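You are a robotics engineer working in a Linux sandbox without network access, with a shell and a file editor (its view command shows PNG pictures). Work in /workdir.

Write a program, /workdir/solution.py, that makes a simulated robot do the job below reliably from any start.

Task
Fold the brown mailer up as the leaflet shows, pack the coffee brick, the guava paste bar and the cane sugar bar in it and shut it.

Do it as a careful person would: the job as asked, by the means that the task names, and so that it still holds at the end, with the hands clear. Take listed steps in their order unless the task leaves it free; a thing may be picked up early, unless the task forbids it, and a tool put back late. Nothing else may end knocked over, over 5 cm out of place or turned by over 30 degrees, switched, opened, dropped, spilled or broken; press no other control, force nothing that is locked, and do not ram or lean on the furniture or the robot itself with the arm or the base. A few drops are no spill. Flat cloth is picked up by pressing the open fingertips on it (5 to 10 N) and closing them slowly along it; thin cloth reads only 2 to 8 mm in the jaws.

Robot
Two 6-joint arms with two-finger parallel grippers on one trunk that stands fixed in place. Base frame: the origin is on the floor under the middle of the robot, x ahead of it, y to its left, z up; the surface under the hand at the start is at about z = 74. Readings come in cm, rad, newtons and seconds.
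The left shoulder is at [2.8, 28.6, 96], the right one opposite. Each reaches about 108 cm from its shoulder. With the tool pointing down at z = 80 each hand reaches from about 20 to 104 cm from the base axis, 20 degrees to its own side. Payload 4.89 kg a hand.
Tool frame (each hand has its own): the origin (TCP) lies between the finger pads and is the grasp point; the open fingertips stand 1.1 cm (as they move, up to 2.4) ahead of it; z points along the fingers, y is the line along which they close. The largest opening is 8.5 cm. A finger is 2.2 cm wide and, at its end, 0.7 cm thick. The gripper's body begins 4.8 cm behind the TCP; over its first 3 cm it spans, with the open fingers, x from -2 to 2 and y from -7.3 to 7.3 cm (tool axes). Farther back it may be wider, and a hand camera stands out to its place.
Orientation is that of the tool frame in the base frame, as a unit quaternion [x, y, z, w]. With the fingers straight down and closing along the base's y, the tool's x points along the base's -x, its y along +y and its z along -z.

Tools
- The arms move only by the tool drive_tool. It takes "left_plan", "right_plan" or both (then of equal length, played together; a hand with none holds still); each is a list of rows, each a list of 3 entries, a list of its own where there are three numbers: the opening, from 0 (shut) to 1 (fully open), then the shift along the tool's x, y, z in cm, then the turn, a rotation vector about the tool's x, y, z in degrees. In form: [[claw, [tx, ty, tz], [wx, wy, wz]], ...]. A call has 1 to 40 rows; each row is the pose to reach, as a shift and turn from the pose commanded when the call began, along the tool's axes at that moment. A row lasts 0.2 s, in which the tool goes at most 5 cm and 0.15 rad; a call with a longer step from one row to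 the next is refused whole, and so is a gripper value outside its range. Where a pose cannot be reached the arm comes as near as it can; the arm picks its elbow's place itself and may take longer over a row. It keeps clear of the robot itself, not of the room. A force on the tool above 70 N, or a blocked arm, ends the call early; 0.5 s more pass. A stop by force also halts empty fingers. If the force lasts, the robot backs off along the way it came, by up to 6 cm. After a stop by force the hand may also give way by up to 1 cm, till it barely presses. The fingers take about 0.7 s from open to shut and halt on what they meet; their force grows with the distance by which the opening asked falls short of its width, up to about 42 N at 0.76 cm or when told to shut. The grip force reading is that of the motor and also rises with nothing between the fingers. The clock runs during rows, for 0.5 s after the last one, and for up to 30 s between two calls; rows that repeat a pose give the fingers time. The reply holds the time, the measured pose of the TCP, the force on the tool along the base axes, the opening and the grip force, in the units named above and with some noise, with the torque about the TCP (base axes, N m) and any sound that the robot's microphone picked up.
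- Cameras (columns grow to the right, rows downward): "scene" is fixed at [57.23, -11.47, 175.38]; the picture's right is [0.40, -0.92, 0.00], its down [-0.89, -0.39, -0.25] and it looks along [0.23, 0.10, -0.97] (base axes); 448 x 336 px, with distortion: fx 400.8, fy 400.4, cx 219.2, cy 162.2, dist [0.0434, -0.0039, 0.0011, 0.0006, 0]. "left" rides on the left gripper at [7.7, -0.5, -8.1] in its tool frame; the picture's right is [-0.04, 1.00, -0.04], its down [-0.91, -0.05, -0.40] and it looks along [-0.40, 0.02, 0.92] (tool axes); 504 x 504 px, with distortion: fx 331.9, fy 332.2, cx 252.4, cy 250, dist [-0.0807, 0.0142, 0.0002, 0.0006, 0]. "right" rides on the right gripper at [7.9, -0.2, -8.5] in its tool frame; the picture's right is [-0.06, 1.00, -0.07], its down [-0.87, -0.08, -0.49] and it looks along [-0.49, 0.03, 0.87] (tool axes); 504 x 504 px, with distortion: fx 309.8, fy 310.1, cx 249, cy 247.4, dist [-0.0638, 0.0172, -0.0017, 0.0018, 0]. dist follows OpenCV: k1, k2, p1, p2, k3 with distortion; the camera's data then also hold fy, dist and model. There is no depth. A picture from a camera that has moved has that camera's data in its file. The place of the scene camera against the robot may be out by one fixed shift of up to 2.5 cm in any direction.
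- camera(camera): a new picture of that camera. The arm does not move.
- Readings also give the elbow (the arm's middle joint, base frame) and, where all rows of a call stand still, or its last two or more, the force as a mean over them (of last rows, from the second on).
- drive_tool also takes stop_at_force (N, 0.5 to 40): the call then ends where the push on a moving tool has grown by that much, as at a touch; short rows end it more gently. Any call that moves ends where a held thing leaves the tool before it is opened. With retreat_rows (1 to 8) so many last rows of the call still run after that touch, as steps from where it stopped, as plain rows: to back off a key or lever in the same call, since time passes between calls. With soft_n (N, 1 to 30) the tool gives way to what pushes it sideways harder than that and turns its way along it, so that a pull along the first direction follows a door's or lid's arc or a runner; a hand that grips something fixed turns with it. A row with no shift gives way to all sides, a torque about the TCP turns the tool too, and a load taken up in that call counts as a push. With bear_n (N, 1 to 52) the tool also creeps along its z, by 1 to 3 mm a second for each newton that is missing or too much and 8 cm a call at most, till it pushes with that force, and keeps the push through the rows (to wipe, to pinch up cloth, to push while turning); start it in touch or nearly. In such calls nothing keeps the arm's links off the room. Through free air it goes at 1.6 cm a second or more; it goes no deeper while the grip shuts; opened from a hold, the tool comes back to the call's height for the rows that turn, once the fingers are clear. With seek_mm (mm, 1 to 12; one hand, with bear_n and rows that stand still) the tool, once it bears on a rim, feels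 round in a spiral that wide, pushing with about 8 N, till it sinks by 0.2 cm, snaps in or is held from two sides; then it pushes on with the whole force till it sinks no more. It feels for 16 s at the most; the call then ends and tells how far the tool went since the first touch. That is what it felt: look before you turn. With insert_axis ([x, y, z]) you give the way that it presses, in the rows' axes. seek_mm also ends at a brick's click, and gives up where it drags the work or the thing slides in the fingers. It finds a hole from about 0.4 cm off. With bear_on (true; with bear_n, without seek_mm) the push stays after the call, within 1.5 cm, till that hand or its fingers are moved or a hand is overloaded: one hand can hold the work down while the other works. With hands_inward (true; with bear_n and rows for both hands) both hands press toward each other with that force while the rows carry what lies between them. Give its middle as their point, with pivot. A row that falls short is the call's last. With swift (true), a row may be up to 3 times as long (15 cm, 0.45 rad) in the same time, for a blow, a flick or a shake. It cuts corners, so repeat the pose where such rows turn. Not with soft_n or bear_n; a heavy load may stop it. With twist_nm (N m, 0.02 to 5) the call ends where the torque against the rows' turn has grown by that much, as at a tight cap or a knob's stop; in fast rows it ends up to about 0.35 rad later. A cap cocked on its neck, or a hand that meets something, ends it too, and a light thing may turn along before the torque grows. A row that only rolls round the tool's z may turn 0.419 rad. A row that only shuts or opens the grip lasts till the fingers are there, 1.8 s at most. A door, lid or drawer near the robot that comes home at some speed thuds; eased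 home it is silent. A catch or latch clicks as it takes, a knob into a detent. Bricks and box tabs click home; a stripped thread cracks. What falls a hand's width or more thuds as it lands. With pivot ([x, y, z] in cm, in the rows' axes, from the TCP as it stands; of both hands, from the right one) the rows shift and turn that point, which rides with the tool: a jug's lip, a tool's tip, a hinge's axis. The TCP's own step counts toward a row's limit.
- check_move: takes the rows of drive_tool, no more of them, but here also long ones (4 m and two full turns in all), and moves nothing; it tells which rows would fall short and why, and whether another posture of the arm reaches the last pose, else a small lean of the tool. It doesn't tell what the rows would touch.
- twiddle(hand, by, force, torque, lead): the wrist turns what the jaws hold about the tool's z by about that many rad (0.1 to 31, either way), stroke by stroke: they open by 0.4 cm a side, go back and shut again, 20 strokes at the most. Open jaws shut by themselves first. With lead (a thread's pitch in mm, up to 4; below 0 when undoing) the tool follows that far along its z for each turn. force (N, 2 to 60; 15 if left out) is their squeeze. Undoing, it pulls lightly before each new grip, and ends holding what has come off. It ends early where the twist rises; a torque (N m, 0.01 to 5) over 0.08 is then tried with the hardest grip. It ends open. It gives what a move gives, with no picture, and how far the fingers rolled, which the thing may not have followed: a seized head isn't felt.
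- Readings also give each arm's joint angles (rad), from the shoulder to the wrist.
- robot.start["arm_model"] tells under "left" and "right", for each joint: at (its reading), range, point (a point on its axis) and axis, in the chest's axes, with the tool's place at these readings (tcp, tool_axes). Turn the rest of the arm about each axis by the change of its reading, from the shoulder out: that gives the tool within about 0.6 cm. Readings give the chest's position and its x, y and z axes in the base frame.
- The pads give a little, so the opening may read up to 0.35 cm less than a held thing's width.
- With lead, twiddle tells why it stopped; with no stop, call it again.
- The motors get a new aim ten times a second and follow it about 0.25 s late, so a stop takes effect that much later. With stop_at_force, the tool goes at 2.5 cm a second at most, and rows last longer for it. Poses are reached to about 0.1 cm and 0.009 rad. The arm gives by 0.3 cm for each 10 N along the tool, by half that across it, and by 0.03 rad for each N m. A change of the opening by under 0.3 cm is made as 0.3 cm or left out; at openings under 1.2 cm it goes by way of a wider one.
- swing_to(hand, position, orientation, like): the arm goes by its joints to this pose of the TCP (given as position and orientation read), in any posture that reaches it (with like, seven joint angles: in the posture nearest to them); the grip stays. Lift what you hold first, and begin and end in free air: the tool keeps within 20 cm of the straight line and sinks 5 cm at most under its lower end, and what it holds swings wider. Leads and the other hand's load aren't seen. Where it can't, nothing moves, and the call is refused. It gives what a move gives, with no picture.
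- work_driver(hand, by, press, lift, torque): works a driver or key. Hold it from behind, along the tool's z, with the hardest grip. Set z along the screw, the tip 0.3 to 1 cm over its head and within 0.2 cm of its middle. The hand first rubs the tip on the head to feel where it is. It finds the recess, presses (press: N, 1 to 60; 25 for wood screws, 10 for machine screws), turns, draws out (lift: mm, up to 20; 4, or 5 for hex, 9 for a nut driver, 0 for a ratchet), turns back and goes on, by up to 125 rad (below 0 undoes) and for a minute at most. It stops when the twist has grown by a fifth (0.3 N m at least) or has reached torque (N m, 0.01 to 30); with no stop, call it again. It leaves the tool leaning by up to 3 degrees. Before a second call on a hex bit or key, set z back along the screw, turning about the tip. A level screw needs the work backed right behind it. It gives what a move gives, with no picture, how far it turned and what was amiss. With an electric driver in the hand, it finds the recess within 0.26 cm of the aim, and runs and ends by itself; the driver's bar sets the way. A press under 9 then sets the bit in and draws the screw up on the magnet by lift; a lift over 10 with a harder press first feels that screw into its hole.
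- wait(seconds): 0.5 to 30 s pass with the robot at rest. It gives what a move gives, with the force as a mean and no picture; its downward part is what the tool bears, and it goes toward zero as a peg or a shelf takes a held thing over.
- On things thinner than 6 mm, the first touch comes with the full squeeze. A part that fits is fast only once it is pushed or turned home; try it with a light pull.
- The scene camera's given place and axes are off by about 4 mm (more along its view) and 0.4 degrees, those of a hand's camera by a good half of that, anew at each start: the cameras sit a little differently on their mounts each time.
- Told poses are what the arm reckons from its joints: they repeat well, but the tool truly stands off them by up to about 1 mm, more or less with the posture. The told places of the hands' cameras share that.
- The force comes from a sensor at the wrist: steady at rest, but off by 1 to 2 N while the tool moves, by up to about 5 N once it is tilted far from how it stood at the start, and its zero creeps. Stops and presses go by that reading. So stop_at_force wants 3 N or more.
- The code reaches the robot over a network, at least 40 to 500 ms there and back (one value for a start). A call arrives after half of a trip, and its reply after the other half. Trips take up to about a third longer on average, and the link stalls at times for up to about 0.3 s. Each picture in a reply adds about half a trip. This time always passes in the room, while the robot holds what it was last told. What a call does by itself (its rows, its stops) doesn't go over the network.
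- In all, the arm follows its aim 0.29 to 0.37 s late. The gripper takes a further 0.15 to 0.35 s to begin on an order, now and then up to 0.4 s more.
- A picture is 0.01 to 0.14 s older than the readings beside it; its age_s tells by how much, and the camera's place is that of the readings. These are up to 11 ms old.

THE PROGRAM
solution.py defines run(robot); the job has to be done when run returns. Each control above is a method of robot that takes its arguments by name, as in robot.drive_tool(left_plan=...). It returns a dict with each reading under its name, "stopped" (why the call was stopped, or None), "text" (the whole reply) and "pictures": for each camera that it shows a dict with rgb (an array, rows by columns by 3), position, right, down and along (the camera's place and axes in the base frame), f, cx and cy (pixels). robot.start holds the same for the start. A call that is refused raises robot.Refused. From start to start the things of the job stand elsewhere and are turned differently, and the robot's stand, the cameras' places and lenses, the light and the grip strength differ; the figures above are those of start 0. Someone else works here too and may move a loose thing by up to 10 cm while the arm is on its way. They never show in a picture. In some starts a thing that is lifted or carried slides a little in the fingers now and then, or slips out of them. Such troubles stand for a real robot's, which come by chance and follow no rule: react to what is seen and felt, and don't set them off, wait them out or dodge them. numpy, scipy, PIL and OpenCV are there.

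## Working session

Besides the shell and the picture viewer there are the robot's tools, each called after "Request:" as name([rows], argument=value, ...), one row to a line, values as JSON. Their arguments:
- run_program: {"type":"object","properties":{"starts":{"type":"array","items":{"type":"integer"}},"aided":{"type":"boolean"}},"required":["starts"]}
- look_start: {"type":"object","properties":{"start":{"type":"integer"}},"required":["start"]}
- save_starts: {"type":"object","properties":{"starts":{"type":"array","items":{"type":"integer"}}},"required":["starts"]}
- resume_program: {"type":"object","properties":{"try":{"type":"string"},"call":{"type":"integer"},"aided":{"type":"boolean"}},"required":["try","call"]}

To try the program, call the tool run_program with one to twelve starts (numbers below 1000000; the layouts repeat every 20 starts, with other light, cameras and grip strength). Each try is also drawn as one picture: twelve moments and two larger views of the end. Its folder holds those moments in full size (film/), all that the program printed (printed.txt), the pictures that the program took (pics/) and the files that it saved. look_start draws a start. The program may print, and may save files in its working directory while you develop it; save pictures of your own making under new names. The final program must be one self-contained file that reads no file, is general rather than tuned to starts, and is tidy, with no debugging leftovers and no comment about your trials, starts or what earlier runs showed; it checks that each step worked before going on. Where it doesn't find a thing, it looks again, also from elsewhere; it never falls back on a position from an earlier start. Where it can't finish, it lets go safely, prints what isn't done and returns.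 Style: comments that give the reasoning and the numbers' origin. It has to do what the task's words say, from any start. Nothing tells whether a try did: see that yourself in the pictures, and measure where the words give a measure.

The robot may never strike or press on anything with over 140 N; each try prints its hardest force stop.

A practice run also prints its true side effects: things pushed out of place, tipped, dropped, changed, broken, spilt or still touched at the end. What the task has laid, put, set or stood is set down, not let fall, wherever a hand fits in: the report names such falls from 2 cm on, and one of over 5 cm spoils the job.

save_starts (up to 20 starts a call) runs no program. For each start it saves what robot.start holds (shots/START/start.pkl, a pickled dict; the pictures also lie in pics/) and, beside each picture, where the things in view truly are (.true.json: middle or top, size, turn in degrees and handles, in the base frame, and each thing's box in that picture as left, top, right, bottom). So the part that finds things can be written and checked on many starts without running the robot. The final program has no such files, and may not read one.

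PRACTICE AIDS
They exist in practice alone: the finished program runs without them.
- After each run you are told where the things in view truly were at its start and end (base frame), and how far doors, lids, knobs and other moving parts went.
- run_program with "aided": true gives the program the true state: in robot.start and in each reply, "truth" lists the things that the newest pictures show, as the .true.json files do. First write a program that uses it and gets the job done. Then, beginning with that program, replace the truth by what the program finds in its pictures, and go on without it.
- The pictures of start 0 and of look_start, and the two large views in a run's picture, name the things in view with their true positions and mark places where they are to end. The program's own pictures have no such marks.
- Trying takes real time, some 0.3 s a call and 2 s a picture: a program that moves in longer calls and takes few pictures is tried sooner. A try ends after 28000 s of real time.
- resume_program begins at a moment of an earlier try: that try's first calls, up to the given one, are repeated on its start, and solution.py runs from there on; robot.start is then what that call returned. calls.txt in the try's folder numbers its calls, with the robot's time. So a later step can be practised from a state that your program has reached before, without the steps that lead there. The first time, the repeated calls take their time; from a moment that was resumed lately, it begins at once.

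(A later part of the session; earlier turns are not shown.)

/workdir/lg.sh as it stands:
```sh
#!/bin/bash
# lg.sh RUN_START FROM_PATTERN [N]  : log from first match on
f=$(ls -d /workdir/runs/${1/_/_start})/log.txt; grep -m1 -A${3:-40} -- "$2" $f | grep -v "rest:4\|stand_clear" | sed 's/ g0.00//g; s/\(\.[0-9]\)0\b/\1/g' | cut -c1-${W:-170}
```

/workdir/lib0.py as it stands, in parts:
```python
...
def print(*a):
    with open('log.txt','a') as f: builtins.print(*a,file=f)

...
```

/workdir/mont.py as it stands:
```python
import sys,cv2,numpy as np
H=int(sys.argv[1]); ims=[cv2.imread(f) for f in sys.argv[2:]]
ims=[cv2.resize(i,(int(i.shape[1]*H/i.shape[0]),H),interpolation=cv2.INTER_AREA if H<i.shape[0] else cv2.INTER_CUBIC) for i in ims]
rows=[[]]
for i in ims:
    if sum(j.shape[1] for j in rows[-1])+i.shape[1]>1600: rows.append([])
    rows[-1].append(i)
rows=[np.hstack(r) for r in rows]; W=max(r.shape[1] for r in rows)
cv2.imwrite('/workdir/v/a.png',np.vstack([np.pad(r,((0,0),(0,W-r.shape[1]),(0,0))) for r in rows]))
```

Request:
run_program(starts=[100,107,104,106,111,119], aided=true)

```text
start 100: the program ran to its end; ended at 718 s after 378 calls; force stops 0; side effects: none; picture: runs/041_start100/film.png
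truly, at the start (base frame, cm): brown mailer middle [72.2, 4.4, 74.2], turned 93.0 degrees; coffee brick middle [97.2, -25.0, 75.1], turned 153.0 degrees; brown mailer inside top [71.8, 4.3, 74.3], turned 93.0 degrees; guava paste bar middle [61.5, 27.2, 74.9], turned 163.0 degrees; cane sugar bar middle [83.2, -28.2, 74.9], turned 148.0 degrees; brown mailer right lid wing middle [55.0, 14.1, 74.2], turned to 0.0 degrees (shut 90.0, open 0.0); brown mailer right back ear middle [63.4, 15.2, 74.2], turned to 0.0 degrees (shut 90.0, open 0.0); brown mailer lid middle [55.5, 3.5, 74.2], turned to -0.0 degrees (shut 90.0, open 0.0); brown mailer tuck flap middle [47.7, 3.1, 74.2], turned to -0.0 degrees (shut 90.0, open 0.0); brown mailer back wall middle [63.8, 3.9, 74.2], turned to -0.0 degrees (shut 90.0, open 0.0); brown mailer right outer wall middle [71.5, 16.9, 74.2], turned to -0.0 degrees (shut 90.0, open 0.0); brown mailer right wall top middle [71.3, 20.5, 74.2], turned to -0.0 degrees (shut 90.0, open 0.0); brown mailer right inner wall middle [71.2, 24.0, 74.2], turned to -0.0 degrees (shut 90.0, open 0.0); brown mailer left lid wing middle [56.1, -7.1, 74.2], turned to 0.0 degrees (shut 90.0, open 0.0); brown mailer right front ear middle [79.8, 16.0, 74.2], turned to -0.0 degrees (shut 90.0, open 0.0); brown mailer left back ear middle [64.5, -7.3, 74.2], turned to 0.0 degrees (shut 90.0, open 0.0)
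truly, at the end (base frame, cm): brown mailer middle [73.1, 4.3, 74.2], turned -88.0 degrees; brown mailer left wall top middle [72.7, 13.4, 80.7], turned to 83.3 degrees (shut 90.0, open 0.0); brown mailer right wall top middle [73.4, -4.7, 80.7], turned to 89.8 degrees (shut 90.0, open 0.0); brown mailer left outer wall middle [72.7, 13.7, 77.5], turned to 89.6 degrees (shut 90.0, open 0.0); brown mailer right outer wall middle [73.4, -5.0, 77.5], turned to 89.6 degrees (shut 90.0, open 0.0); brown mailer left inner wall middle [72.7, 13.0, 77.6], turned to 96.0 degrees (shut 90.0, open 0.0); brown mailer right inner wall middle [73.4, -4.3, 77.5], turned to 89.5 degrees (shut 90.0, open 0.0); brown mailer left lid wing middle [72.9, 12.3, 78.1], turned to 94.8 degrees (shut 90.0, open 0.0); brown mailer right lid wing middle [73.6, -3.6, 78.1], turned to 94.8 degrees (shut 90.0, open 0.0); brown mailer lid middle [73.1, 4.3, 80.5], turned to 91.4 degrees (shut 90.0, open 0.0); brown mailer back wall middle [78.2, 4.5, 77.5], turned to 91.1 degrees (shut 90.0, open 0.0); brown mailer tuck flap middle [68.2, 4.2, 77.4], turned to 88.2 degrees (shut 90.0, open 0.0); brown mailer front wall middle [67.9, 4.1, 77.4], turned to 89.3 degrees (shut 90.0, open 0.0); leaflet middle [109.8, 14.2, 87.3], turned -73.0 degrees
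truly, parts that move: brown mailer right lid wing turns from 90 (shut) to 0 (open) degrees: 0 at the start, -0.3 to 172 on the way, 94.8 at the end; brown mailer right back ear turns from 90 (shut) to 0 (open) degrees: 0 at the start, -73.8 to 161 on the way, 89.4 at the end; brown mailer lid turns from 90 (shut) to 0 (open) degrees: -0 at the start, -4.2 to 91.5 on the way, 91.4 at the end; brown mailer tuck flap turns from 90 (shut) to 0 (open) degrees: -0 at the start, -0.7 to 116.1 on the way, 88.2 at the end; brown mailer back wall turns from 90 (shut) to 0 (open) degrees: -0 at the start, -0 to 161.3 on the way, 91.1 at the end; brown mailer right outer wall turns from 90 (shut) to 0 (open) degrees: -0 at the start, -0 to 90.4 on the way, 89.6 at the end; brown mailer right wall top turns from 90 (shut) to 0 (open) degrees: -0 at the start, -0.1 to 99.1 on the way, 89.8 at the end; brown mailer right inner wall turns from 90 (shut) to 0 (open) degrees: -0 at the start, -0 to 109.3 on the way, 89.5 at the end
done

start 107: the program ran to its end; ended at 775 s after 378 calls; force stops 0; side effects: none; picture: runs/041_start107/film.png
truly, at the start (base frame, cm): brown mailer middle [69.3, -12.8, 74.4], turned 112.0 degrees; coffee brick middle [89.9, -47.7, 75.3], turned -64.0 degrees; brown mailer inside top [68.9, -12.9, 74.6], turned 112.0 degrees; guava paste bar middle [69.5, 18.1, 75.1], turned 46.0 degrees; cane sugar bar middle [58.9, -51.1, 75.1], turned -28.0 degrees; brown mailer left lid wing middle [57.9, -28.8, 74.4], turned to 0.0 degrees (shut 90.0, open 0.0); brown mailer left inner wall middle [76.7, -31.0, 74.4], turned to -0.0 degrees (shut 90.0, open 0.0); brown mailer left back ear middle [65.9, -26.3, 74.4], turned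 to 0.0 degrees (shut 90.0, open 0.0); brown mailer left wall top middle [75.4, -27.8, 74.4], turned to -0.0 degrees (shut 90.0, open 0.0); brown mailer right inner wall middle [61.8, 5.5, 74.4], turned to 0.0 degrees (shut 90.0, open 0.0); brown mailer right wall top middle [63.2, 2.2, 74.4], turned to 0.0 degrees (shut 90.0, open 0.0); brown mailer left outer wall middle [74.0, -24.4, 74.4], turned to -0.0 degrees (shut 90.0, open 0.0); brown mailer right outer wall middle [64.5, -1.1, 74.4], turned to -0.0 degrees (shut 90.0, open 0.0); brown mailer right back ear middle [57.4, -5.5, 74.4], turned to 0.0 degrees (shut 90.0, open 0.0); brown mailer right lid wing middle [49.9, -9.2, 74.4], turned to -0.0 degrees (shut 90.0, open 0.0); brown mailer right front ear middle [72.7, 0.8, 74.4], turned to -0.0 degrees (shut 90.0, open 0.0)
truly, at the end (base frame, cm): brown mailer middle [69.9, -13.2, 74.4], turned -91.0 degrees; brown mailer right wall top middle [69.7, -22.2, 80.9], turned to 94.7 degrees (shut 90.0, open 0.0); brown mailer left wall top middle [70.0, -4.1, 80.9], turned to 85.9 degrees (shut 90.0, open 0.0); brown mailer right outer wall middle [69.7, -22.5, 77.7], turned to 89.6 degrees (shut 90.0, open 0.0); brown mailer left outer wall middle [70.0, -3.8, 77.7], turned to 89.6 degrees (shut 90.0, open 0.0); brown mailer left inner wall middle [70.0, -4.5, 77.8], turned to 93.4 degrees (shut 90.0, open 0.0); brown mailer right inner wall middle [69.7, -21.8, 77.7], turned to 84.7 degrees (shut 90.0, open 0.0); brown mailer right lid wing middle [69.9, -21.1, 78.3], turned to 95.3 degrees (shut 90.0, open 0.0); brown mailer left lid wing middle [70.2, -5.2, 78.3], turned to 95.2 degrees (shut 90.0, open 0.0); brown mailer lid middle [69.9, -13.2, 80.7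], turned to 91.4 degrees (shut 90.0, open 0.0); brown mailer back wall middle [74.9, -13.3, 77.7], turned to 91.1 degrees (shut 90.0, open 0.0); brown mailer tuck flap middle [65.0, -13.1, 77.6], turned to 88.2 degrees (shut 90.0, open 0.0); brown mailer front wall middle [64.7, -13.1, 77.6], turned to 89.3 degrees (shut 90.0, open 0.0); leaflet middle [109.6, -30.3, 87.5], turned -98.0 degrees
truly, parts that move: brown mailer left lid wing turns from 90 (shut) to 0 (open) degrees: 0 at the start, -0.3 to 172 on the way, 95.2 at the end; brown mailer left inner wall turns from 90 (shut) to 0 (open) degrees: -0 at the start, -0 to 109.6 on the way, 93.4 at the end; brown mailer left back ear turns from 90 (shut) to 0 (open) degrees: 0 at the start, -75.5 to 162 on the way, 89.4 at the end; brown mailer left wall top turns from 90 (shut) to 0 (open) degrees: -0 at the start, -0.4 to 99.2 on the way, 85.9 at the end; brown mailer right inner wall turns from 90 (shut) to 0 (open) degrees: 0 at the start, 0 to 108 on the way, 84.7 at the end; brown mailer right wall top turns from 90 (shut) to 0 (open) degrees: 0 at the start, -0.3 to 98.6 on the way, 94.7 at the end; brown mailer left outer wall turns from 90 (shut) to 0 (open) degrees: -0 at the start, -0 to 90.4 on the way, 89.6 at the end; brown mailer right outer wall turns from 90 (shut) to 0 (open) degrees: -0 at the start, -0 to 90.4 on the way, 89.6 at the end
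done

start 104: the program ran to its end; ended at 706 s after 364 calls; force stops 0; side effects: none; picture: runs/041_start104/film.png
truly, at the start (base frame, cm): brown mailer middle [54.1, -19.0, 73.9], turned -92.0 degrees; coffee brick middle [50.5, 23.8, 74.8], turned -108.0 degrees; brown mailer inside top [54.5, -19.0, 74.1], turned -92.0 degrees; guava paste bar middle [62.2, -39.2, 74.6], turned 117.0 degrees; cane sugar bar middle [49.9, -49.6, 74.6], turned -132.0 degrees; brown mailer left inner wall middle [54.8, 0.6, 73.9], turned to -0.0 degrees (shut 90.0, open 0.0); brown mailer left wall top middle [54.7, -2.9, 73.9], turned to -0.0 degrees (shut 90.0, open 0.0); brown mailer right inner wall middle [53.4, -38.7, 73.9], turned to -0.0 degrees (shut 90.0, open 0.0); brown mailer left outer wall middle [54.6, -6.4, 73.9], turned to -0.0 degrees (shut 90.0, open 0.0); brown mailer right wall top middle [53.5, -35.2, 73.9], turned to -0.0 degrees (shut 90.0, open 0.0); brown mailer left back ear middle [62.8, -8.1, 73.9], turned to 0.0 degrees (shut 90.0, open 0.0); brown mailer left front ear middle [46.3, -7.5, 73.9], turned to -0.0 degrees (shut 90.0, open 0.0); brown mailer right back ear middle [62.0, -30.6, 73.9], turned to 0.0 degrees (shut 90.0, open 0.0); brown mailer right outer wall middle [53.7, -31.6, 73.9], turned to -0.0 degrees (shut 90.0, open 0.0); brown mailer right lid wing middle [70.3, -30.2, 73.9], turned to 0.0 degrees (shut 90.0, open 0.0); brown mailer left lid wing middle [71.1, -9.1, 73.9], turned to 0.0 degrees (shut 90.0, open 0.0)
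truly, at the end (base frame, cm): brown mailer middle [54.0, -18.5, 73.9], turned -91.0 degrees; brown mailer left wall top middle [54.1, -9.4, 80.4], turned to 94.4 degrees (shut 90.0, open 0.0); brown mailer right wall top middle [53.9, -27.5, 80.4], turned to 94.7 degrees (shut 90.0, open 0.0); brown mailer left outer wall middle [54.1, -9.1, 77.2], turned to 89.6 degrees (shut 90.0, open 0.0); brown mailer right outer wall middle [53.9, -27.8, 77.2], turned to 89.6 degrees (shut 90.0, open 0.0); brown mailer left inner wall middle [54.1, -9.8, 77.2], turned to 85.0 degrees (shut 90.0, open 0.0); brown mailer right inner wall middle [53.9, -27.1, 77.2], turned to 84.6 degrees (shut 90.0, open 0.0); brown mailer left lid wing middle [54.2, -10.5, 77.8], turned to 95.4 degrees (shut 90.0, open 0.0); brown mailer right lid wing middle [54.1, -26.4, 77.8], turned to 95.3 degrees (shut 90.0, open 0.0); brown mailer lid middle [54.0, -18.5, 80.2], turned to 91.4 degrees (shut 90.0, open 0.0); brown mailer back wall middle [59.1, -18.5, 77.2], turned to 91.1 degrees (shut 90.0, open 0.0); brown mailer tuck flap middle [49.1, -18.4, 77.1], turned to 88.2 degrees (shut 90.0, open 0.0); brown mailer front wall middle [48.8, -18.4, 77.2], turned to 89.3 degrees (shut 90.0, open 0.0)
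truly, parts that move: brown mailer left inner wall turns from 90 (shut) to 0 (open) degrees: -0 at the start, -0 to 109.5 on the way, 85 at the end; brown mailer left wall top turns from 90 (shut) to 0 (open) degrees: -0 at the start, -0.4 to 98.2 on the way, 94.4 at the end; brown mailer right inner wall turns from 90 (shut) to 0 (open) degrees: -0 at the start, -0 to 109.7 on the way, 84.6 at the end; brown mailer left outer wall turns from 90 (shut) to 0 (open) degrees: -0 at the start, -0 to 90.4 on the way, 89.6 at the end; brown mailer right wall top turns from 90 (shut) to 0 (open) degrees: -0 at the start, -0.4 to 99.5 on the way, 94.7 at the end; brown mailer left back ear turns from 90 (shut) to 0 (open) degrees: 0 at the start, -77.4 to 164.1 on the way, 89.4 at the end; brown mailer left front ear turns from 90 (shut) to 0 (open) degrees: -0 at the start, -74 to 167.6 on the way, 89.5 at the end; brown mailer right back ear turns from 90 (shut) to 0 (open) degrees: 0 at the start, -77.4 to 161.3 on the way, 89.4 at the end
done

start 106: the program ran to its end; ended at 644 s after 362 calls; force stops 0; side effects: none; picture: runs/041_start106/film.png
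truly, at the start (base frame, cm): brown mailer middle [61.7, -0.2, 73.5], turned -78.0 degrees; coffee brick middle [64.4, 25.0, 74.3], turned -16.0 degrees; brown mailer inside top [62.1, -0.1, 73.6], turned -78.0 degrees; guava paste bar middle [59.0, -25.7, 74.2], turned 158.0 degrees; cane sugar bar middle [73.2, -22.0, 74.2], turned 93.0 degrees; brown mailer left inner wall middle [57.5, 19.0, 73.5], turned to -0.0 degrees (shut 90.0, open 0.0); brown mailer left wall top middle [58.2, 15.6, 73.5], turned to -0.0 degrees (shut 90.0, open 0.0); brown mailer left outer wall middle [59.0, 12.1, 73.5], turned to -0.0 degrees (shut 90.0, open 0.0); brown mailer left front ear middle [51.2, 9.0, 73.5], turned to -0.0 degrees (shut 90.0, open 0.0); brown mailer left back ear middle [67.3, 12.6, 73.5], turned to 0.0 degrees (shut 90.0, open 0.0); brown mailer right inner wall middle [65.9, -19.4, 73.5], turned to -0.0 degrees (shut 90.0, open 0.0); brown mailer left lid wing middle [75.6, 13.7, 73.5], turned to 0.0 degrees (shut 90.0, open 0.0); brown mailer right wall top middle [65.2, -16.0, 73.5], turned to -0.0 degrees (shut 90.0, open 0.0); brown mailer front wall middle [53.5, -2.0, 73.5], turned to 0.0 degrees (shut 90.0, open 0.0); brown mailer back wall middle [69.9, 1.6, 73.5], turned to -0.0 degrees (shut 90.0, open 0.0); brown mailer right outer wall middle [64.4, -12.5, 73.5], turned to -0.0 degrees (shut 90.0, open 0.0)
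truly, at the end (base frame, cm): brown mailer middle [62.2, -0.6, 73.5], turned -78.0 degrees; brown mailer right wall top middle [64.1, -9.5, 80.0], turned to 94.1 degrees (shut 90.0, open 0.0); brown mailer left wall top middle [60.4, 8.2, 80.0], turned to 93.7 degrees (shut 90.0, open 0.0); brown mailer right outer wall middle [64.2, -9.8, 76.8], turned to 89.6 degrees (shut 90.0, open 0.0); brown mailer left outer wall middle [60.3, 8.5, 76.8], turned to 89.6 degrees (shut 90.0, open 0.0); brown mailer right inner wall middle [64.0, -9.1, 76.8], turned to 85.3 degrees (shut 90.0, open 0.0); brown mailer left inner wall middle [60.5, 7.8, 76.8], turned to 85.7 degrees (shut 90.0, open 0.0); brown mailer left lid wing middle [60.8, 7.2, 77.4], turned to 95.3 degrees (shut 90.0, open 0.0); brown mailer right lid wing middle [64.0, -8.4, 77.4], turned to 95.3 degrees (shut 90.0, open 0.0); brown mailer lid middle [62.3, -0.6, 79.8], turned to 91.4 degrees (shut 90.0, open 0.0); brown mailer front wall middle [57.1, -1.7, 76.7], turned to 89.3 degrees (shut 90.0, open 0.0); brown mailer tuck flap middle [57.4, -1.6, 76.6], turned to 88.2 degrees (shut 90.0, open 0.0); brown mailer back wall middle [67.2, 0.4, 76.8], turned to 91.1 degrees (shut 90.0, open 0.0)
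truly, parts that move: brown mailer left inner wall turns from 90 (shut) to 0 (open) degrees: -0 at the start, -0 to 100.3 on the way, 85.7 at the end; brown mailer left wall top turns from 90 (shut) to 0 (open) degrees: -0 at the start, -0.3 to 98.6 on the way, 93.7 at the end; brown mailer left outer wall turns from 90 (shut) to 0 (open) degrees: -0 at the start, -0 to 90.4 on the way, 89.6 at the end; brown mailer left front ear turns from 90 (shut) to 0 (open) degrees: -0 at the start, -71.4 to 165.1 on the way, 89.5 at the end; brown mailer left back ear turns from 90 (shut) to 0 (open) degrees: 0 at the start, -77.3 to 163.6 on the way, 89.5 at the end; brown mailer right inner wall turns from 90 (shut) to 0 (open) degrees: -0 at the start, -0 to 109.3 on the way, 85.3 at the end; brown mailer left lid wing turns from 90 (shut) to 0 (open) degrees: 0 at the start, -0.5 to 172 on the way, 95.3 at the end; brown mailer right wall top turns from 90 (shut) to 0 (open) degrees: -0 at the start, -0.4 to 99.4 on the way, 94.1 at the end
done

start 111: the program ran to its end; ended at 764 s after 360 calls; force stops 0; side effects: none; picture: runs/041_start111/film.png
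truly, at the start (base frame, cm): brown mailer middle [61.2, 0.7, 73.6], turned -112.0 degrees; coffee brick middle [45.6, -24.4, 74.5], turned 71.0 degrees; brown mailer inside top [61.5, 0.6, 73.8], turned -112.0 degrees; guava paste bar middle [77.0, -30.1, 74.4], turned -72.0 degrees; cane sugar bar middle [59.8, 21.3, 74.4], turned -35.0 degrees; brown mailer left inner wall middle [68.6, 18.9, 73.6], turned to -0.0 degrees (shut 90.0, open 0.0); brown mailer left wall top middle [67.3, 15.7, 73.6], turned to -0.0 degrees (shut 90.0, open 0.0); brown mailer left outer wall middle [65.9, 12.4, 73.6], turned to -0.0 degrees (shut 90.0, open 0.0); brown mailer left front ear middle [57.8, 14.2, 73.6], turned to -0.0 degrees (shut 90.0, open 0.0); brown mailer left back ear middle [73.0, 8.0, 73.6], turned to 0.0 degrees (shut 90.0, open 0.0); brown mailer left lid wing middle [80.5, 4.2, 73.6], turned to 0.0 degrees (shut 90.0, open 0.0); brown mailer right inner wall middle [53.7, -17.5, 73.6], turned to -0.0 degrees (shut 90.0, open 0.0); brown mailer front wall middle [53.4, 3.9, 73.6], turned to 0.0 degrees (shut 90.0, open 0.0); brown mailer back wall middle [69.0, -2.5, 73.6], turned to -0.0 degrees (shut 90.0, open 0.0); brown mailer right wall top middle [55.1, -14.3, 73.6], turned to -0.0 degrees (shut 90.0, open 0.0); brown mailer right back ear middle [64.6, -12.8, 73.6], turned to 0.0 degrees (shut 90.0, open 0.0)
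truly, at the end (base frame, cm): brown mailer middle [61.6, 1.1, 73.6], turned -112.0 degrees; brown mailer right wall top middle [58.2, -7.2, 80.1], turned to 94.0 degrees (shut 90.0, open 0.0); brown mailer left wall top middle [65.0, 9.5, 80.1], turned to 94.2 degrees (shut 90.0, open 0.0); brown mailer right outer wall middle [58.1, -7.6, 76.9], turned to 89.6 degrees (shut 90.0, open 0.0); brown mailer left outer wall middle [65.1, 9.8, 76.9], turned to 89.6 degrees (shut 90.0, open 0.0); brown mailer right inner wall middle [58.4, -6.9, 76.9], turned to 85.4 degrees (shut 90.0, open 0.0); brown mailer right lid wing middle [58.8, -6.3, 77.5], turned to 95.3 degrees (shut 90.0, open 0.0); brown mailer left inner wall middle [64.8, 9.1, 76.9], turned to 85.1 degrees (shut 90.0, open 0.0); brown mailer left lid wing middle [64.7, 8.5, 77.5], turned to 95.3 degrees (shut 90.0, open 0.0); brown mailer lid middle [61.6, 1.1, 79.9], turned to 91.4 degrees (shut 90.0, open 0.0); brown mailer front wall middle [56.8, 3.1, 76.9], turned to 89.3 degrees (shut 90.0, open 0.0); brown mailer tuck flap middle [57.1, 2.9, 76.8], turned to 88.2 degrees (shut 90.0, open 0.0); brown mailer back wall middle [66.3, -0.8, 76.9], turned to 91.1 degrees (shut 90.0, open 0.0)
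truly, parts that move: brown mailer left inner wall turns from 90 (shut) to 0 (open) degrees: -0 at the start, -0 to 109.5 on the way, 85.1 at the end; brown mailer left wall top turns from 90 (shut) to 0 (open) degrees: -0 at the start, -0.4 to 99.2 on the way, 94.2 at the end; brown mailer left outer wall turns from 90 (shut) to 0 (open) degrees: -0 at the start, -0 to 90.4 on the way, 89.6 at the end; brown mailer left front ear turns from 90 (shut) to 0 (open) degrees: -0 at the start, -73.8 to 166 on the way, 89.4 at the end; brown mailer left back ear turns from 90 (shut) to 0 (open) degrees: 0 at the start, -76.7 to 164.2 on the way, 89.4 at the end; brown mailer left lid wing turns from 90 (shut) to 0 (open) degrees: 0 at the start, -0.2 to 170 on the way, 95.3 at the end; brown mailer right inner wall turns from 90 (shut) to 0 (open) degrees: -0 at the start, -0 to 109.7 on the way, 85.4 at the end; brown mailer front wall turns from 90 (shut) to 0 (open) degrees: 0 at the start, 0 to 161.1 on the way, 89.3 at the end
done

start 119: the program ran to its end; ended at 570 s after 296 calls; force stops 0; side effects: the hand isn't clear of gift sugar; picture: runs/041_start119/film.png
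truly, at the start (base frame, cm): brown mailer middle [75.8, 18.9, 74.9], turned -96.0 degrees; coffee brick middle [88.6, -4.7, 75.8], turned 141.0 degrees; brown mailer inside top [76.2, 18.9, 75.1], turned -96.0 degrees; guava paste bar middle [62.2, 34.1, 75.6], turned -173.0 degrees; cane sugar bar middle [97.8, -8.7, 75.7], turned -23.0 degrees; brown mailer left front ear middle [68.7, 31.0, 74.9], turned to -0.0 degrees (shut 90.0, open 0.0); brown mailer left inner wall middle [77.8, 38.5, 74.9], turned to -0.0 degrees (shut 90.0, open 0.0); brown mailer left wall top middle [77.4, 35.0, 74.9], turned to -0.0 degrees (shut 90.0, open 0.0); brown mailer left outer wall middle [77.1, 31.5, 74.9], turned to -0.0 degrees (shut 90.0, open 0.0); brown mailer right inner wall middle [73.8, -0.6, 74.9], turned to -0.0 degrees (shut 90.0, open 0.0); brown mailer right wall top middle [74.2, 2.8, 74.9], turned to -0.0 degrees (shut 90.0, open 0.0); brown mailer front wall middle [67.5, 19.8, 74.9], turned to 0.0 degrees (shut 90.0, open 0.0); brown mailer right front ear middle [66.4, 8.6, 74.9], turned to -0.0 degrees (shut 90.0, open 0.0); brown mailer right outer wall middle [74.5, 6.4, 74.9], turned to -0.0 degrees (shut 90.0, open 0.0); brown mailer left back ear middle [85.1, 29.3, 74.9], turned to 0.0 degrees (shut 90.0, open 0.0); brown mailer right back ear middle [82.9, 6.9, 74.9], turned to 0.0 degrees (shut 90.0, open 0.0)
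truly, at the end (base frame, cm): brown mailer middle [70.0, 16.4, 74.9], turned -96.0 degrees; coffee brick middle [70.7, 20.4, 76.1], turned 173.0 degrees; brown mailer inside top [70.4, 16.3, 75.1], turned -96.0 degrees; guava paste bar middle [69.8, 11.4, 75.9], turned 175.0 degrees; cane sugar bar middle [98.2, -2.9, 75.7], turned -24.0 degrees; brown mailer right lid wing middle [74.2, 5.3, 86.4], turned to -0.4 degrees (shut 90.0, open 0.0); brown mailer right outer wall middle [69.1, 7.0, 78.2], turned to 89.6 degrees (shut 90.0, open 0.0); brown mailer right wall top middle [69.2, 7.4, 81.4], turned to 94.7 degrees (shut 90.0, open 0.0); brown mailer right inner wall middle [69.2, 7.8, 78.2], turned to 84.6 degrees (shut 90.0, open 0.0); brown mailer back wall middle [75.2, 15.8, 78.2], turned to 89.3 degrees (shut 90.0, open 0.0); brown mailer lid middle [75.2, 15.8, 86.4], turned to 0.7 degrees (shut 90.0, open 0.0); leaflet middle [114.8, 21.6, 88.0], turned -76.0 degrees; brown mailer tuck flap middle [75.2, 15.8, 94.3], turned to 0.2 degrees (shut 90.0, open 0.0); brown mailer front wall middle [64.9, 16.8, 78.2], turned to 89.9 degrees (shut 90.0, open 0.0); brown mailer left lid wing middle [76.3, 26.4, 86.4], turned to -0.2 degrees (shut 90.0, open 0.0); brown mailer left wall top middle [70.9, 25.3, 81.4], turned to 94.7 degrees (shut 90.0, open 0.0)
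truly, parts that move: brown mailer left front ear turns from 90 (shut) to 0 (open) degrees: -0 at the start, -70.8 to 166.2 on the way, 89.5 at the end; brown mailer left inner wall turns from 90 (shut) to 0 (open) degrees: -0 at the start, -0 to 109.3 on the way, 84.6 at the end; brown mailer left wall top turns from 90 (shut) to 0 (open) degrees: -0 at the start, -0.4 to 99.3 on the way, 94.7 at the end; brown mailer left outer wall turns from 90 (shut) to 0 (open) degrees: -0 at the start, -0 to 90.4 on the way, 89.6 at the end; brown mailer right inner wall turns from 90 (shut) to 0 (open) degrees: -0 at the start, -0 to 109.5 on the way, 84.6 at the end; brown mailer right wall top turns from 90 (shut) to 0 (open) degrees: -0 at the start, -0.3 to 99 on the way, 94.7 at the end; brown mailer front wall turns from 90 (shut) to 0 (open) degrees: 0 at the start, 0 to 160.7 on the way, 89.9 at the end; brown mailer right front ear turns from 90 (shut) to 0 (open) degrees: -0 at the start, -70.8 to 165.6 on the way, 89.4 at the end
FAIL pack cane sugar bar 0 the fingers did not get hold of the cane sugar bar
```

```bash
cd /workdir && cp -r src old/src_041; W=130 ./lg.sh 041_119 "STEP.*pack guava" 50
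```

```text
STEP 266 pack guava paste bar 1 t=522
 G guava paste bar [-17.11 -10.09   0.91] -176.0 [6.9, 3.9, 1.6]
  269 pick:21 l 16.89 -11.22 10.91 F0 0 0 g8.53
 G guava paste bar [-17.11 -10.09   0.91] -176.0 [6.9, 3.9, 1.6]
  271 pick:24 l 17.11 -10.06 3.04 F0 0 0 g6.15
  272 pick:25 l 17.12 -10.06 0.6 F0 0 0 g6.15
  273 pick:26 l 17.07 -10.12 0.6 F0 0 -1 g3.84
  274 pick:27 l 17.09 -10.09 3.04 F0 -1 -1 g3.84
  275 pack:12 l 24.97 -0.97 4.02 F0 -1 -1 g3.84
 L 278 pack:14 d 0.0 0.0 0.1 yaw 0.0 tilt 0
  279 pack:15 l -4.03 0.36 3.51 F0 -1 0 g3.84
  280 pack:17 l -4.75 0.32 1.63 F0 -1 0 g3.84
  281 pack:18 l -4.73 0.3 1.57 F0 -1 1 g4.37
  282 pack:19 l 20.01 -3.0 11.94 F0 0 0 g4.37
 L 285 pack:20 d -0.1 -0.0 0.1 yaw 0.0 tilt 0
STEP 285 pack cane sugar bar 0 t=552
 G cane sugar bar [22.32 30.08  1.01] -23.0 [6.4, 3.9, 1.8]
  288 pick:21 r 20.97 25.84 10.03 F-1 0 0 g8.48
 G cane sugar bar [22.32 30.08  1.01] -23.0 [6.4, 3.9, 1.8]
  290 pick:24 r 22.37 30.06 3.02 F-2 1 -1 g6.15
  291 pick:25 r 22.34 30.07 1.67 F-1 0 1 g6.15 !! TOUCH
  292 pick:26 r 22.32 30.12 1.64 F-1 0 0 g3.28
  293 pick:27 r 22.32 30.08 2.96 F-1 1 0 g3.28
FAIL the fingers did not get hold of the cane sugar bar
 L 296 ? d 0.0 0.0 0.1 yaw 0.0 tilt 0
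```

```bash
cd /workdir && W=150 ./lg.sh 041_100 "STEP.*fold_side left" 42; for s in 100 107 104 106 111 119; do echo $s $(grep -h "^height\| L .*raise_back\| L .*raise_front\| L .*crease_front\| L .*fold_ear\| L .*fold_tuck\| L .*fold_wing" runs/041_start$s/log.txt | sed 's/.*tilt [0-9.]*//' | tr '\n' '|' | sed 's/ear//g'); done
```

```text
STEP 180 fold_side left t=327
 L 183 fold_side:2 d 0.0 0.0 -0.0 yaw 0.0 tilt 0 back=82
  184 set_back:8 l 8.54 7.84 24.36 F3 0 -1 g8.51
  185 set_back:9 l 5.0 6.25 19.53 F2 0 -1 g8.51
  186 set_back:10 l 5.03 6.23 19.54 F3 0 -1 g0.44 back=86
  187 set_back:11 l 5.04 6.21 19.5 F3 0 -1 g6.01
  188 set_back:12 l 21.99 2.07 15.0 F3 0 -2
 L 191 set_back:13 d 0.0 0.0 -0.0 yaw 0.1 tilt 0 back=87
  192 lift_flap:19 l 26.06 0.03 10.31 F3 -1 -2 r 3.94 -5.16 4.88 F1 0 0 g0.29 front=84 outer+=3 M 0.1 -0.0 y0 t8
  193 lift_flap:19 l 25.44 -0.93 3.57 F4 -1 -3 r 4.01 -5.17 5.24 F1 0 0 g0.29
  194 lift_flap:21 l 20.52 -0.92 1.98 F4 -1 -2
  195 lift_flap:22 r 3.51 -5.13 3.18 F1 0 1 g0.29 front=89 outer+=1 outer-=13 top-=7 inner-=6
  196 lift_flap:22 r 3.52 -5.12 3.04 F1 -2 9 g0.29
  197 lift_flap:23 l 16.37 -0.91 9.14 F3 0 -1 outer-=52
  198 lift_flap:23 l 9.87 -0.93 9.18 F3 1 -1 outer-=90 fear-=90 bear-=90
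  199 lift_flap:23 l 7.69 -0.89 8.68 F4 1 1 top-=39 inner-=12
  200 lift_flap:23 l 7.29 -0.89 8.28 F4 0 1 top-=48
  201 lift_flap:25 l 6.02 -0.9 8.87 F3 1 0 top-=51
  202 lift_flap:25 l 5.01 -0.87 9.45 F2 0 0 inner-=10
  203 roll_flap:10 l 7.72 -0.96 8.34 F1 0 1 g6.05
  204 roll_flap:11 l 6.88 -0.95 5.86 F2 1 1 g5.76 top-=80
  205 roll_flap:11 l 7.26 -0.9 3.46 F1 1 3 g4.55 top-=99 inner-=28
  206 roll_flap:11 l 8.08 -0.93 2.28 F0 0 2 g2.84 inner-=57
  207 roll_flap:11 l 8.41 -0.98 2.28 F-5 1 0 g2.31 top-=97 inner-=65
  208 roll_flap:11 l 9.02 -0.95 2.46 F0 0 0 g1.03 top-=69 inner-=109
  209 roll_flap:12 l 9.07 -0.96 2.46 F1 1 0 g0.97 top-=77 inner-=104
  210 roll_flap:14 l 9.02 -0.93 2.52 F0 1 0 g3.41 top-=79 inner-=100
  211 roll_flap:15 l 9.02 -1.23 8.51 F1 0 0 g3.41
  212 seat_tab:2 l 9.05 -1.29 8.48 F1 0 0 !! heard: click
  213 seat_tab:3 l 8.32 -0.93 7.3 F1 1 0
  214 seat_tab:5 l 7.98 -0.87 6.28 F-7 -1 11 (r 3.44 -5.06 3.05 F-2 0 9 g0.29 top-=83 inner-=96
  215 seat_tab:7 l 9.02 -0.96 9.49 F1 1 0
  216 seat_tab:8 l 22.05 2.04 15.03 F3 0 -2 back=89
 L 219 fold_side:12 d 0.0 0.0 -0.0 yaw 0.3 tilt 0 top-=83 inner-=96 fear-=90
STEP 219 fold_side right t=403
  220 leave_front:2 r 3.53 -5.13 2.64 F0 0 1 g2.16
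  221 leave_front:3 r 22.11 1.19 15.0 F2 0 0
 L 224 hold_front:8 d 0.0 0.0 -0.0 yaw -0.2 tilt 0 outer-=90 bear-=89
  225 hold_front:11 l 4.59 -5.08 8.06 F1 0 -1 g4.2
  226 hold_front:13 l 3.56 -5.16 3.07 F1 0 0 g4.2
  227 pinch_card:1 l 3.51 -5.13 3.07 F1 0 -1 g0.29
  228 hold_front:16 l 3.54 -5.11 3.05 F2 -1 9 g0.29
 L 231 fold_side:2 d -0.1 0.1 -0.0 yaw 0.2 tilt 0 back=89
100 height 0.0| back=39| back=96 b+=-38 b-=-38|||| f+=-36| front=90 back=83 b+=84 f-=-36| back=83 f+=88| back=82 b-=86| back=82 f-=86||| wing-=96|
107 height 0.03| back=40| back=97 b+=-40 b-=-40|||| f-=-36| front=90 back=82 f+=-36 b+=87| back=82 f+=88| back=84 b-=85| back=84 f-=88| b+=90|||
104 |height -0.18|| back=1| back=38| front=42 back=98 b+=-41 b-=-41|| f-=-38| front=90 back=84 f+=-38 b+=84| back=84 f+=87| back=83 b-=86| back=83 f-=88||||
106 |height -0.15|| back=1| back=39| back=97 b+=-40 b-=-40|| f+=-36 f-=-36| front=90 back=83 b+=84| back=83 f+=86| back=83 b-=85| back=83 f-=86||| wing-=96|
111 |height -0.15|| back=1| back=40| front=42 back=97 b+=-40 b-=-40|| f+=-38 f-=-38| front=90 back=84 b+=82| back=84 f+=88| back=83 b-=86| back=83 f-=88||||
119 |height -0.06|| back=1| back=39| back=98 b+=-42 b-=-42|| f-=-37| front=90 back=85 f+=-37 b+=84| back=85 f+=86| back=83 b-=85| back=83 f-=87|
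```

```bash
cd /workdir; python mont.py 240 $(for i in $(seq 0 19); do echo shots/$i/pics/000_scene.png; done); cat > looks.py <<'E'
"""recorded looks of dev runs: looks('041_start100') -> list of dicts with 'files' {camera: png}"""
import json,glob,numpy as np,cv2
def looks(run):
    d='/workdir/runs/'+run; F={c:sorted(glob.glob(f'{d}/pics/*_{c}.png'),key=lambda p:int(p.split('/')[-1].split('_')[0])) for c in('scene','left','right')}; L=[]
    for l in open(d+'/looks.txt'):
        k=json.loads(l); k['files']=[(c,F[c][n]) for c,n in k['pics'] if n<len(F[c])]; L.append(k)
    return L
def load(p):
    c=json.load(open(p.replace('.png','.json'))); c={k:(np.array(v) if isinstance(v,list) else v) for k,v in c.items()}
    c['rgb']=cv2.imread(p)[...,::-1].copy(); return c
if __name__=='__main__':
    import sys
    for i,k in enumerate(looks(sys.argv[1])): print(i,k['kind'][:4],k['where'],len(k['files']),k['files'][0][1].split('/')[-1][:3] if k['files'] else '',end=' | ')
E
python looks.py 041_start104; cat runs/041_start104/pics/005_left.json
```

```text
0 blan find_blank:2 1 002 | 1 gift find_blank:3 1 003 | 2 gift find_blank:3 1 004 | 3 gift find_blank:3 1 005 | 4 cali find_blank:12 5 008 | 5 look crease_front:7 3 016 | 6 look crease_front:26 3 045 | 7 look raise_back:4 3 060 | 8 look raise_back:13 3 071 | 9 look raise_back:33 3 094 | 10 look raise_front:9 3 102 | 11 look raise_front:18 3 127 | 12 look hold_front:8 3 130 | 13 look fold_ear:21 3 147 | 14 look fold_ear:21 3 159 | 15 look hold_front:8 3 164 | 16 look fold_ear:21 3 180 | 17 look fold_ear:21 3 192 | 18 look fold_side:2 3 195 | 19 look set_back:13 3 204 | 20 look fold_side:12 3 235 | 21 look hold_front:8 3 240 | 22 look fold_side:2 3 247 | 23 look fold_side:12 3 277 | 24 gift pick:3 1 283 | 25 chec pick:22 1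 285 | 26 look pack:14 3 291 | 27 look pack:20 3 298 | 28 gift pick:3 1 302 | 29 chec pick:22 1 304 | 30 look pack:14 3 310 | 31 look pack:20 3 317 | 32 gift pick:3 1 321 | 33 chec pick:22 1 323 | 34 look pack:14 3 329 | 35 look pack:20 3 336 | 36 look hold_front:8 3 340 | 37 look fold_tuck:17 3 355 | 38 look fold_wing:13 3 361 | 39 look hold_front:8 3 366 | 40 look fold_wing:13 3 376 | 41 look shut_lid:9 3 381 | 42 look shut_lid:41 3 398 | cat: runs/041_start104/pics/005_left.json: No such file or directory
```

View /workdir/v/a.png

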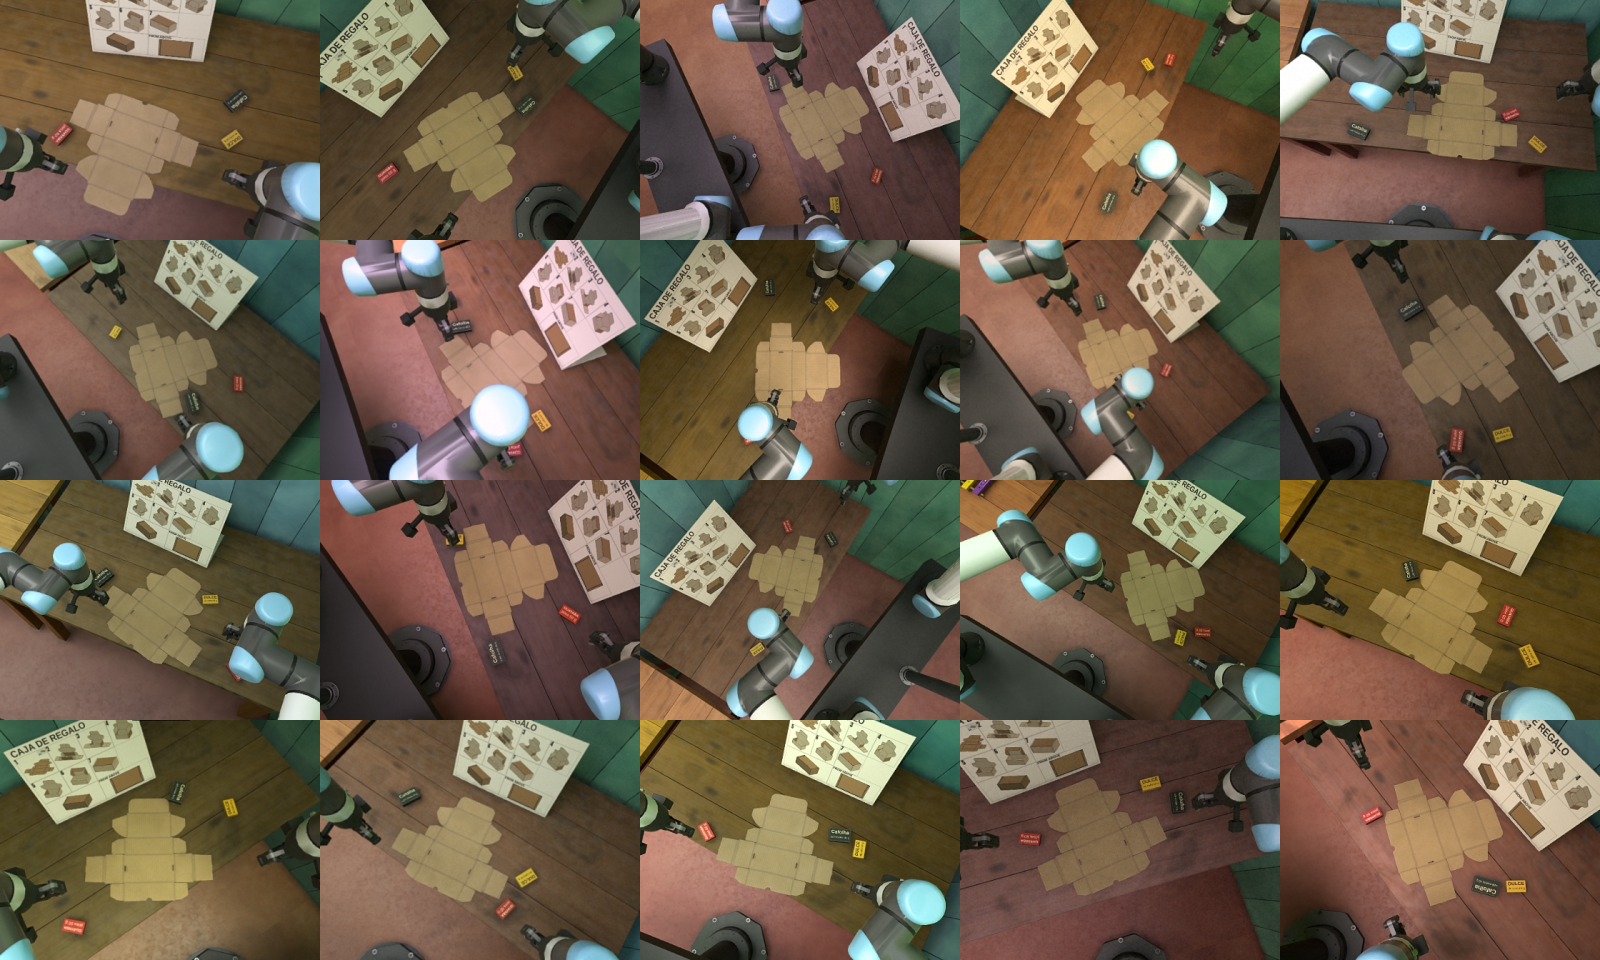

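```bash
cd /workdir && cat > show.py <<'E'
import sys,cv2,numpy as np
from looks import *
L=looks(sys.argv[1]); H=int(sys.argv[2]); T=[]
for i in map(int,sys.argv[3:]):
    ims=[cv2.imread(f) for c,f in L[i]['files']]; ims=[cv2.resize(m,(m.shape[1]*H//m.shape[0],H),interpolation=cv2.INTER_AREA) for m in ims]
    t=np.hstack(ims); cv2.putText(t,str(i),(3,15),0,.6,(0,255,255),2); T.append(t)
rows=[[]]
for t in T:
    if sum(j.shape[1] for j in rows[-1])+t.shape[1]>1700: rows.append([])
    rows[-1].append(t)
rows=[np.hstack(r) for r in rows]; W=max(r.shape[1] for r in rows)
cv2.imwrite('v/a.png',np.vstack([np.pad(r,((0,0),(0,W-r.shape[1]),(0,0))) for r in rows]))
E
python show.py 041_start104 250 5 6 7 8 9 11 13 14 17 20; cat runs/041_start104/pics/008_left.json
```

```text
{"position": [57.69, 4.48, 101.99], "right": [0.996, -0.0886, -0.0128], "down": [-0.0684, -0.845, 0.5304], "along": [-0.0578, -0.5273, -0.8477], "f": 299.7, "cx": 252.2, "cy": 256.1, "fy": 299.6, "dist": [-0.0869, 0.024, -0.0013, -0.0001, 0], "model": "radial", "age_s": 0.05}
```

View /workdir/v/a.png

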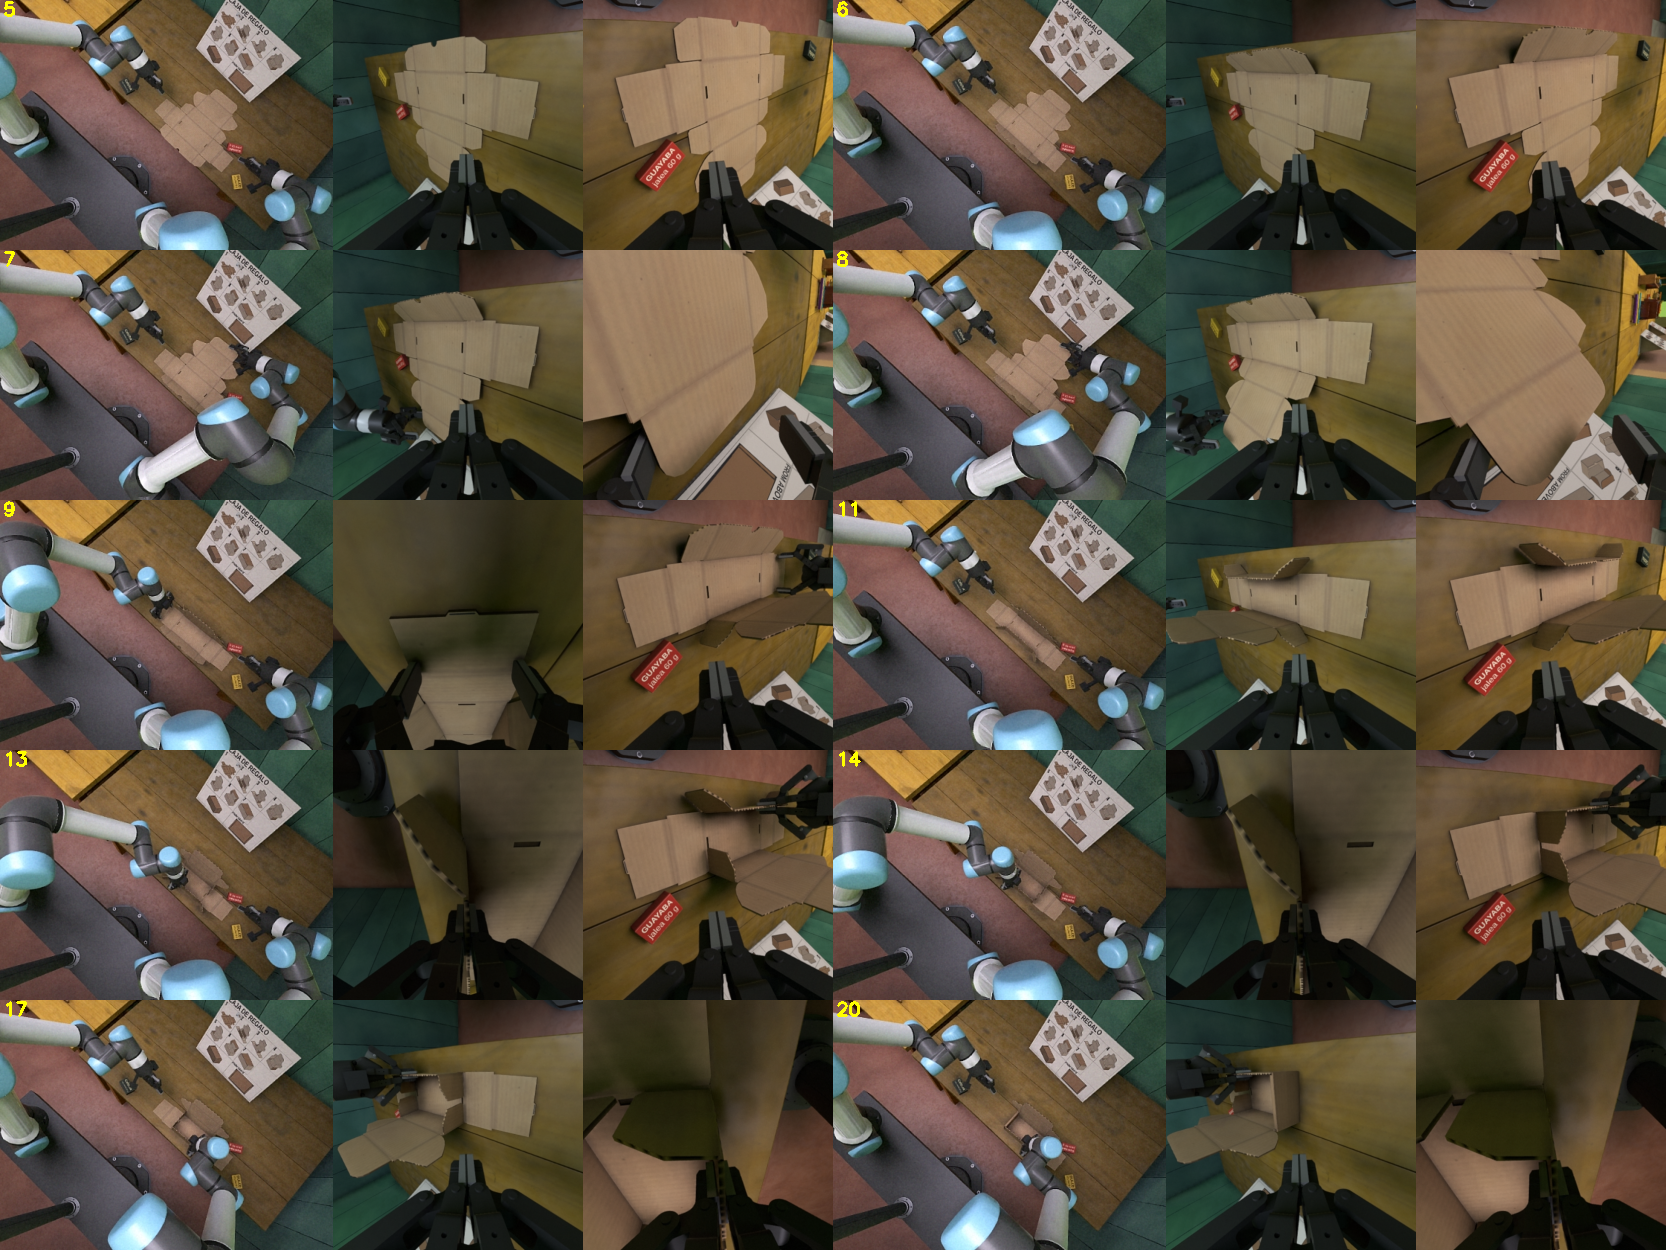

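```bash
cd /workdir && python show.py 041_start106 250 23 26 27 35 36 37 38 40 41 42 25 29 33 24
```

```text
(no output)
```

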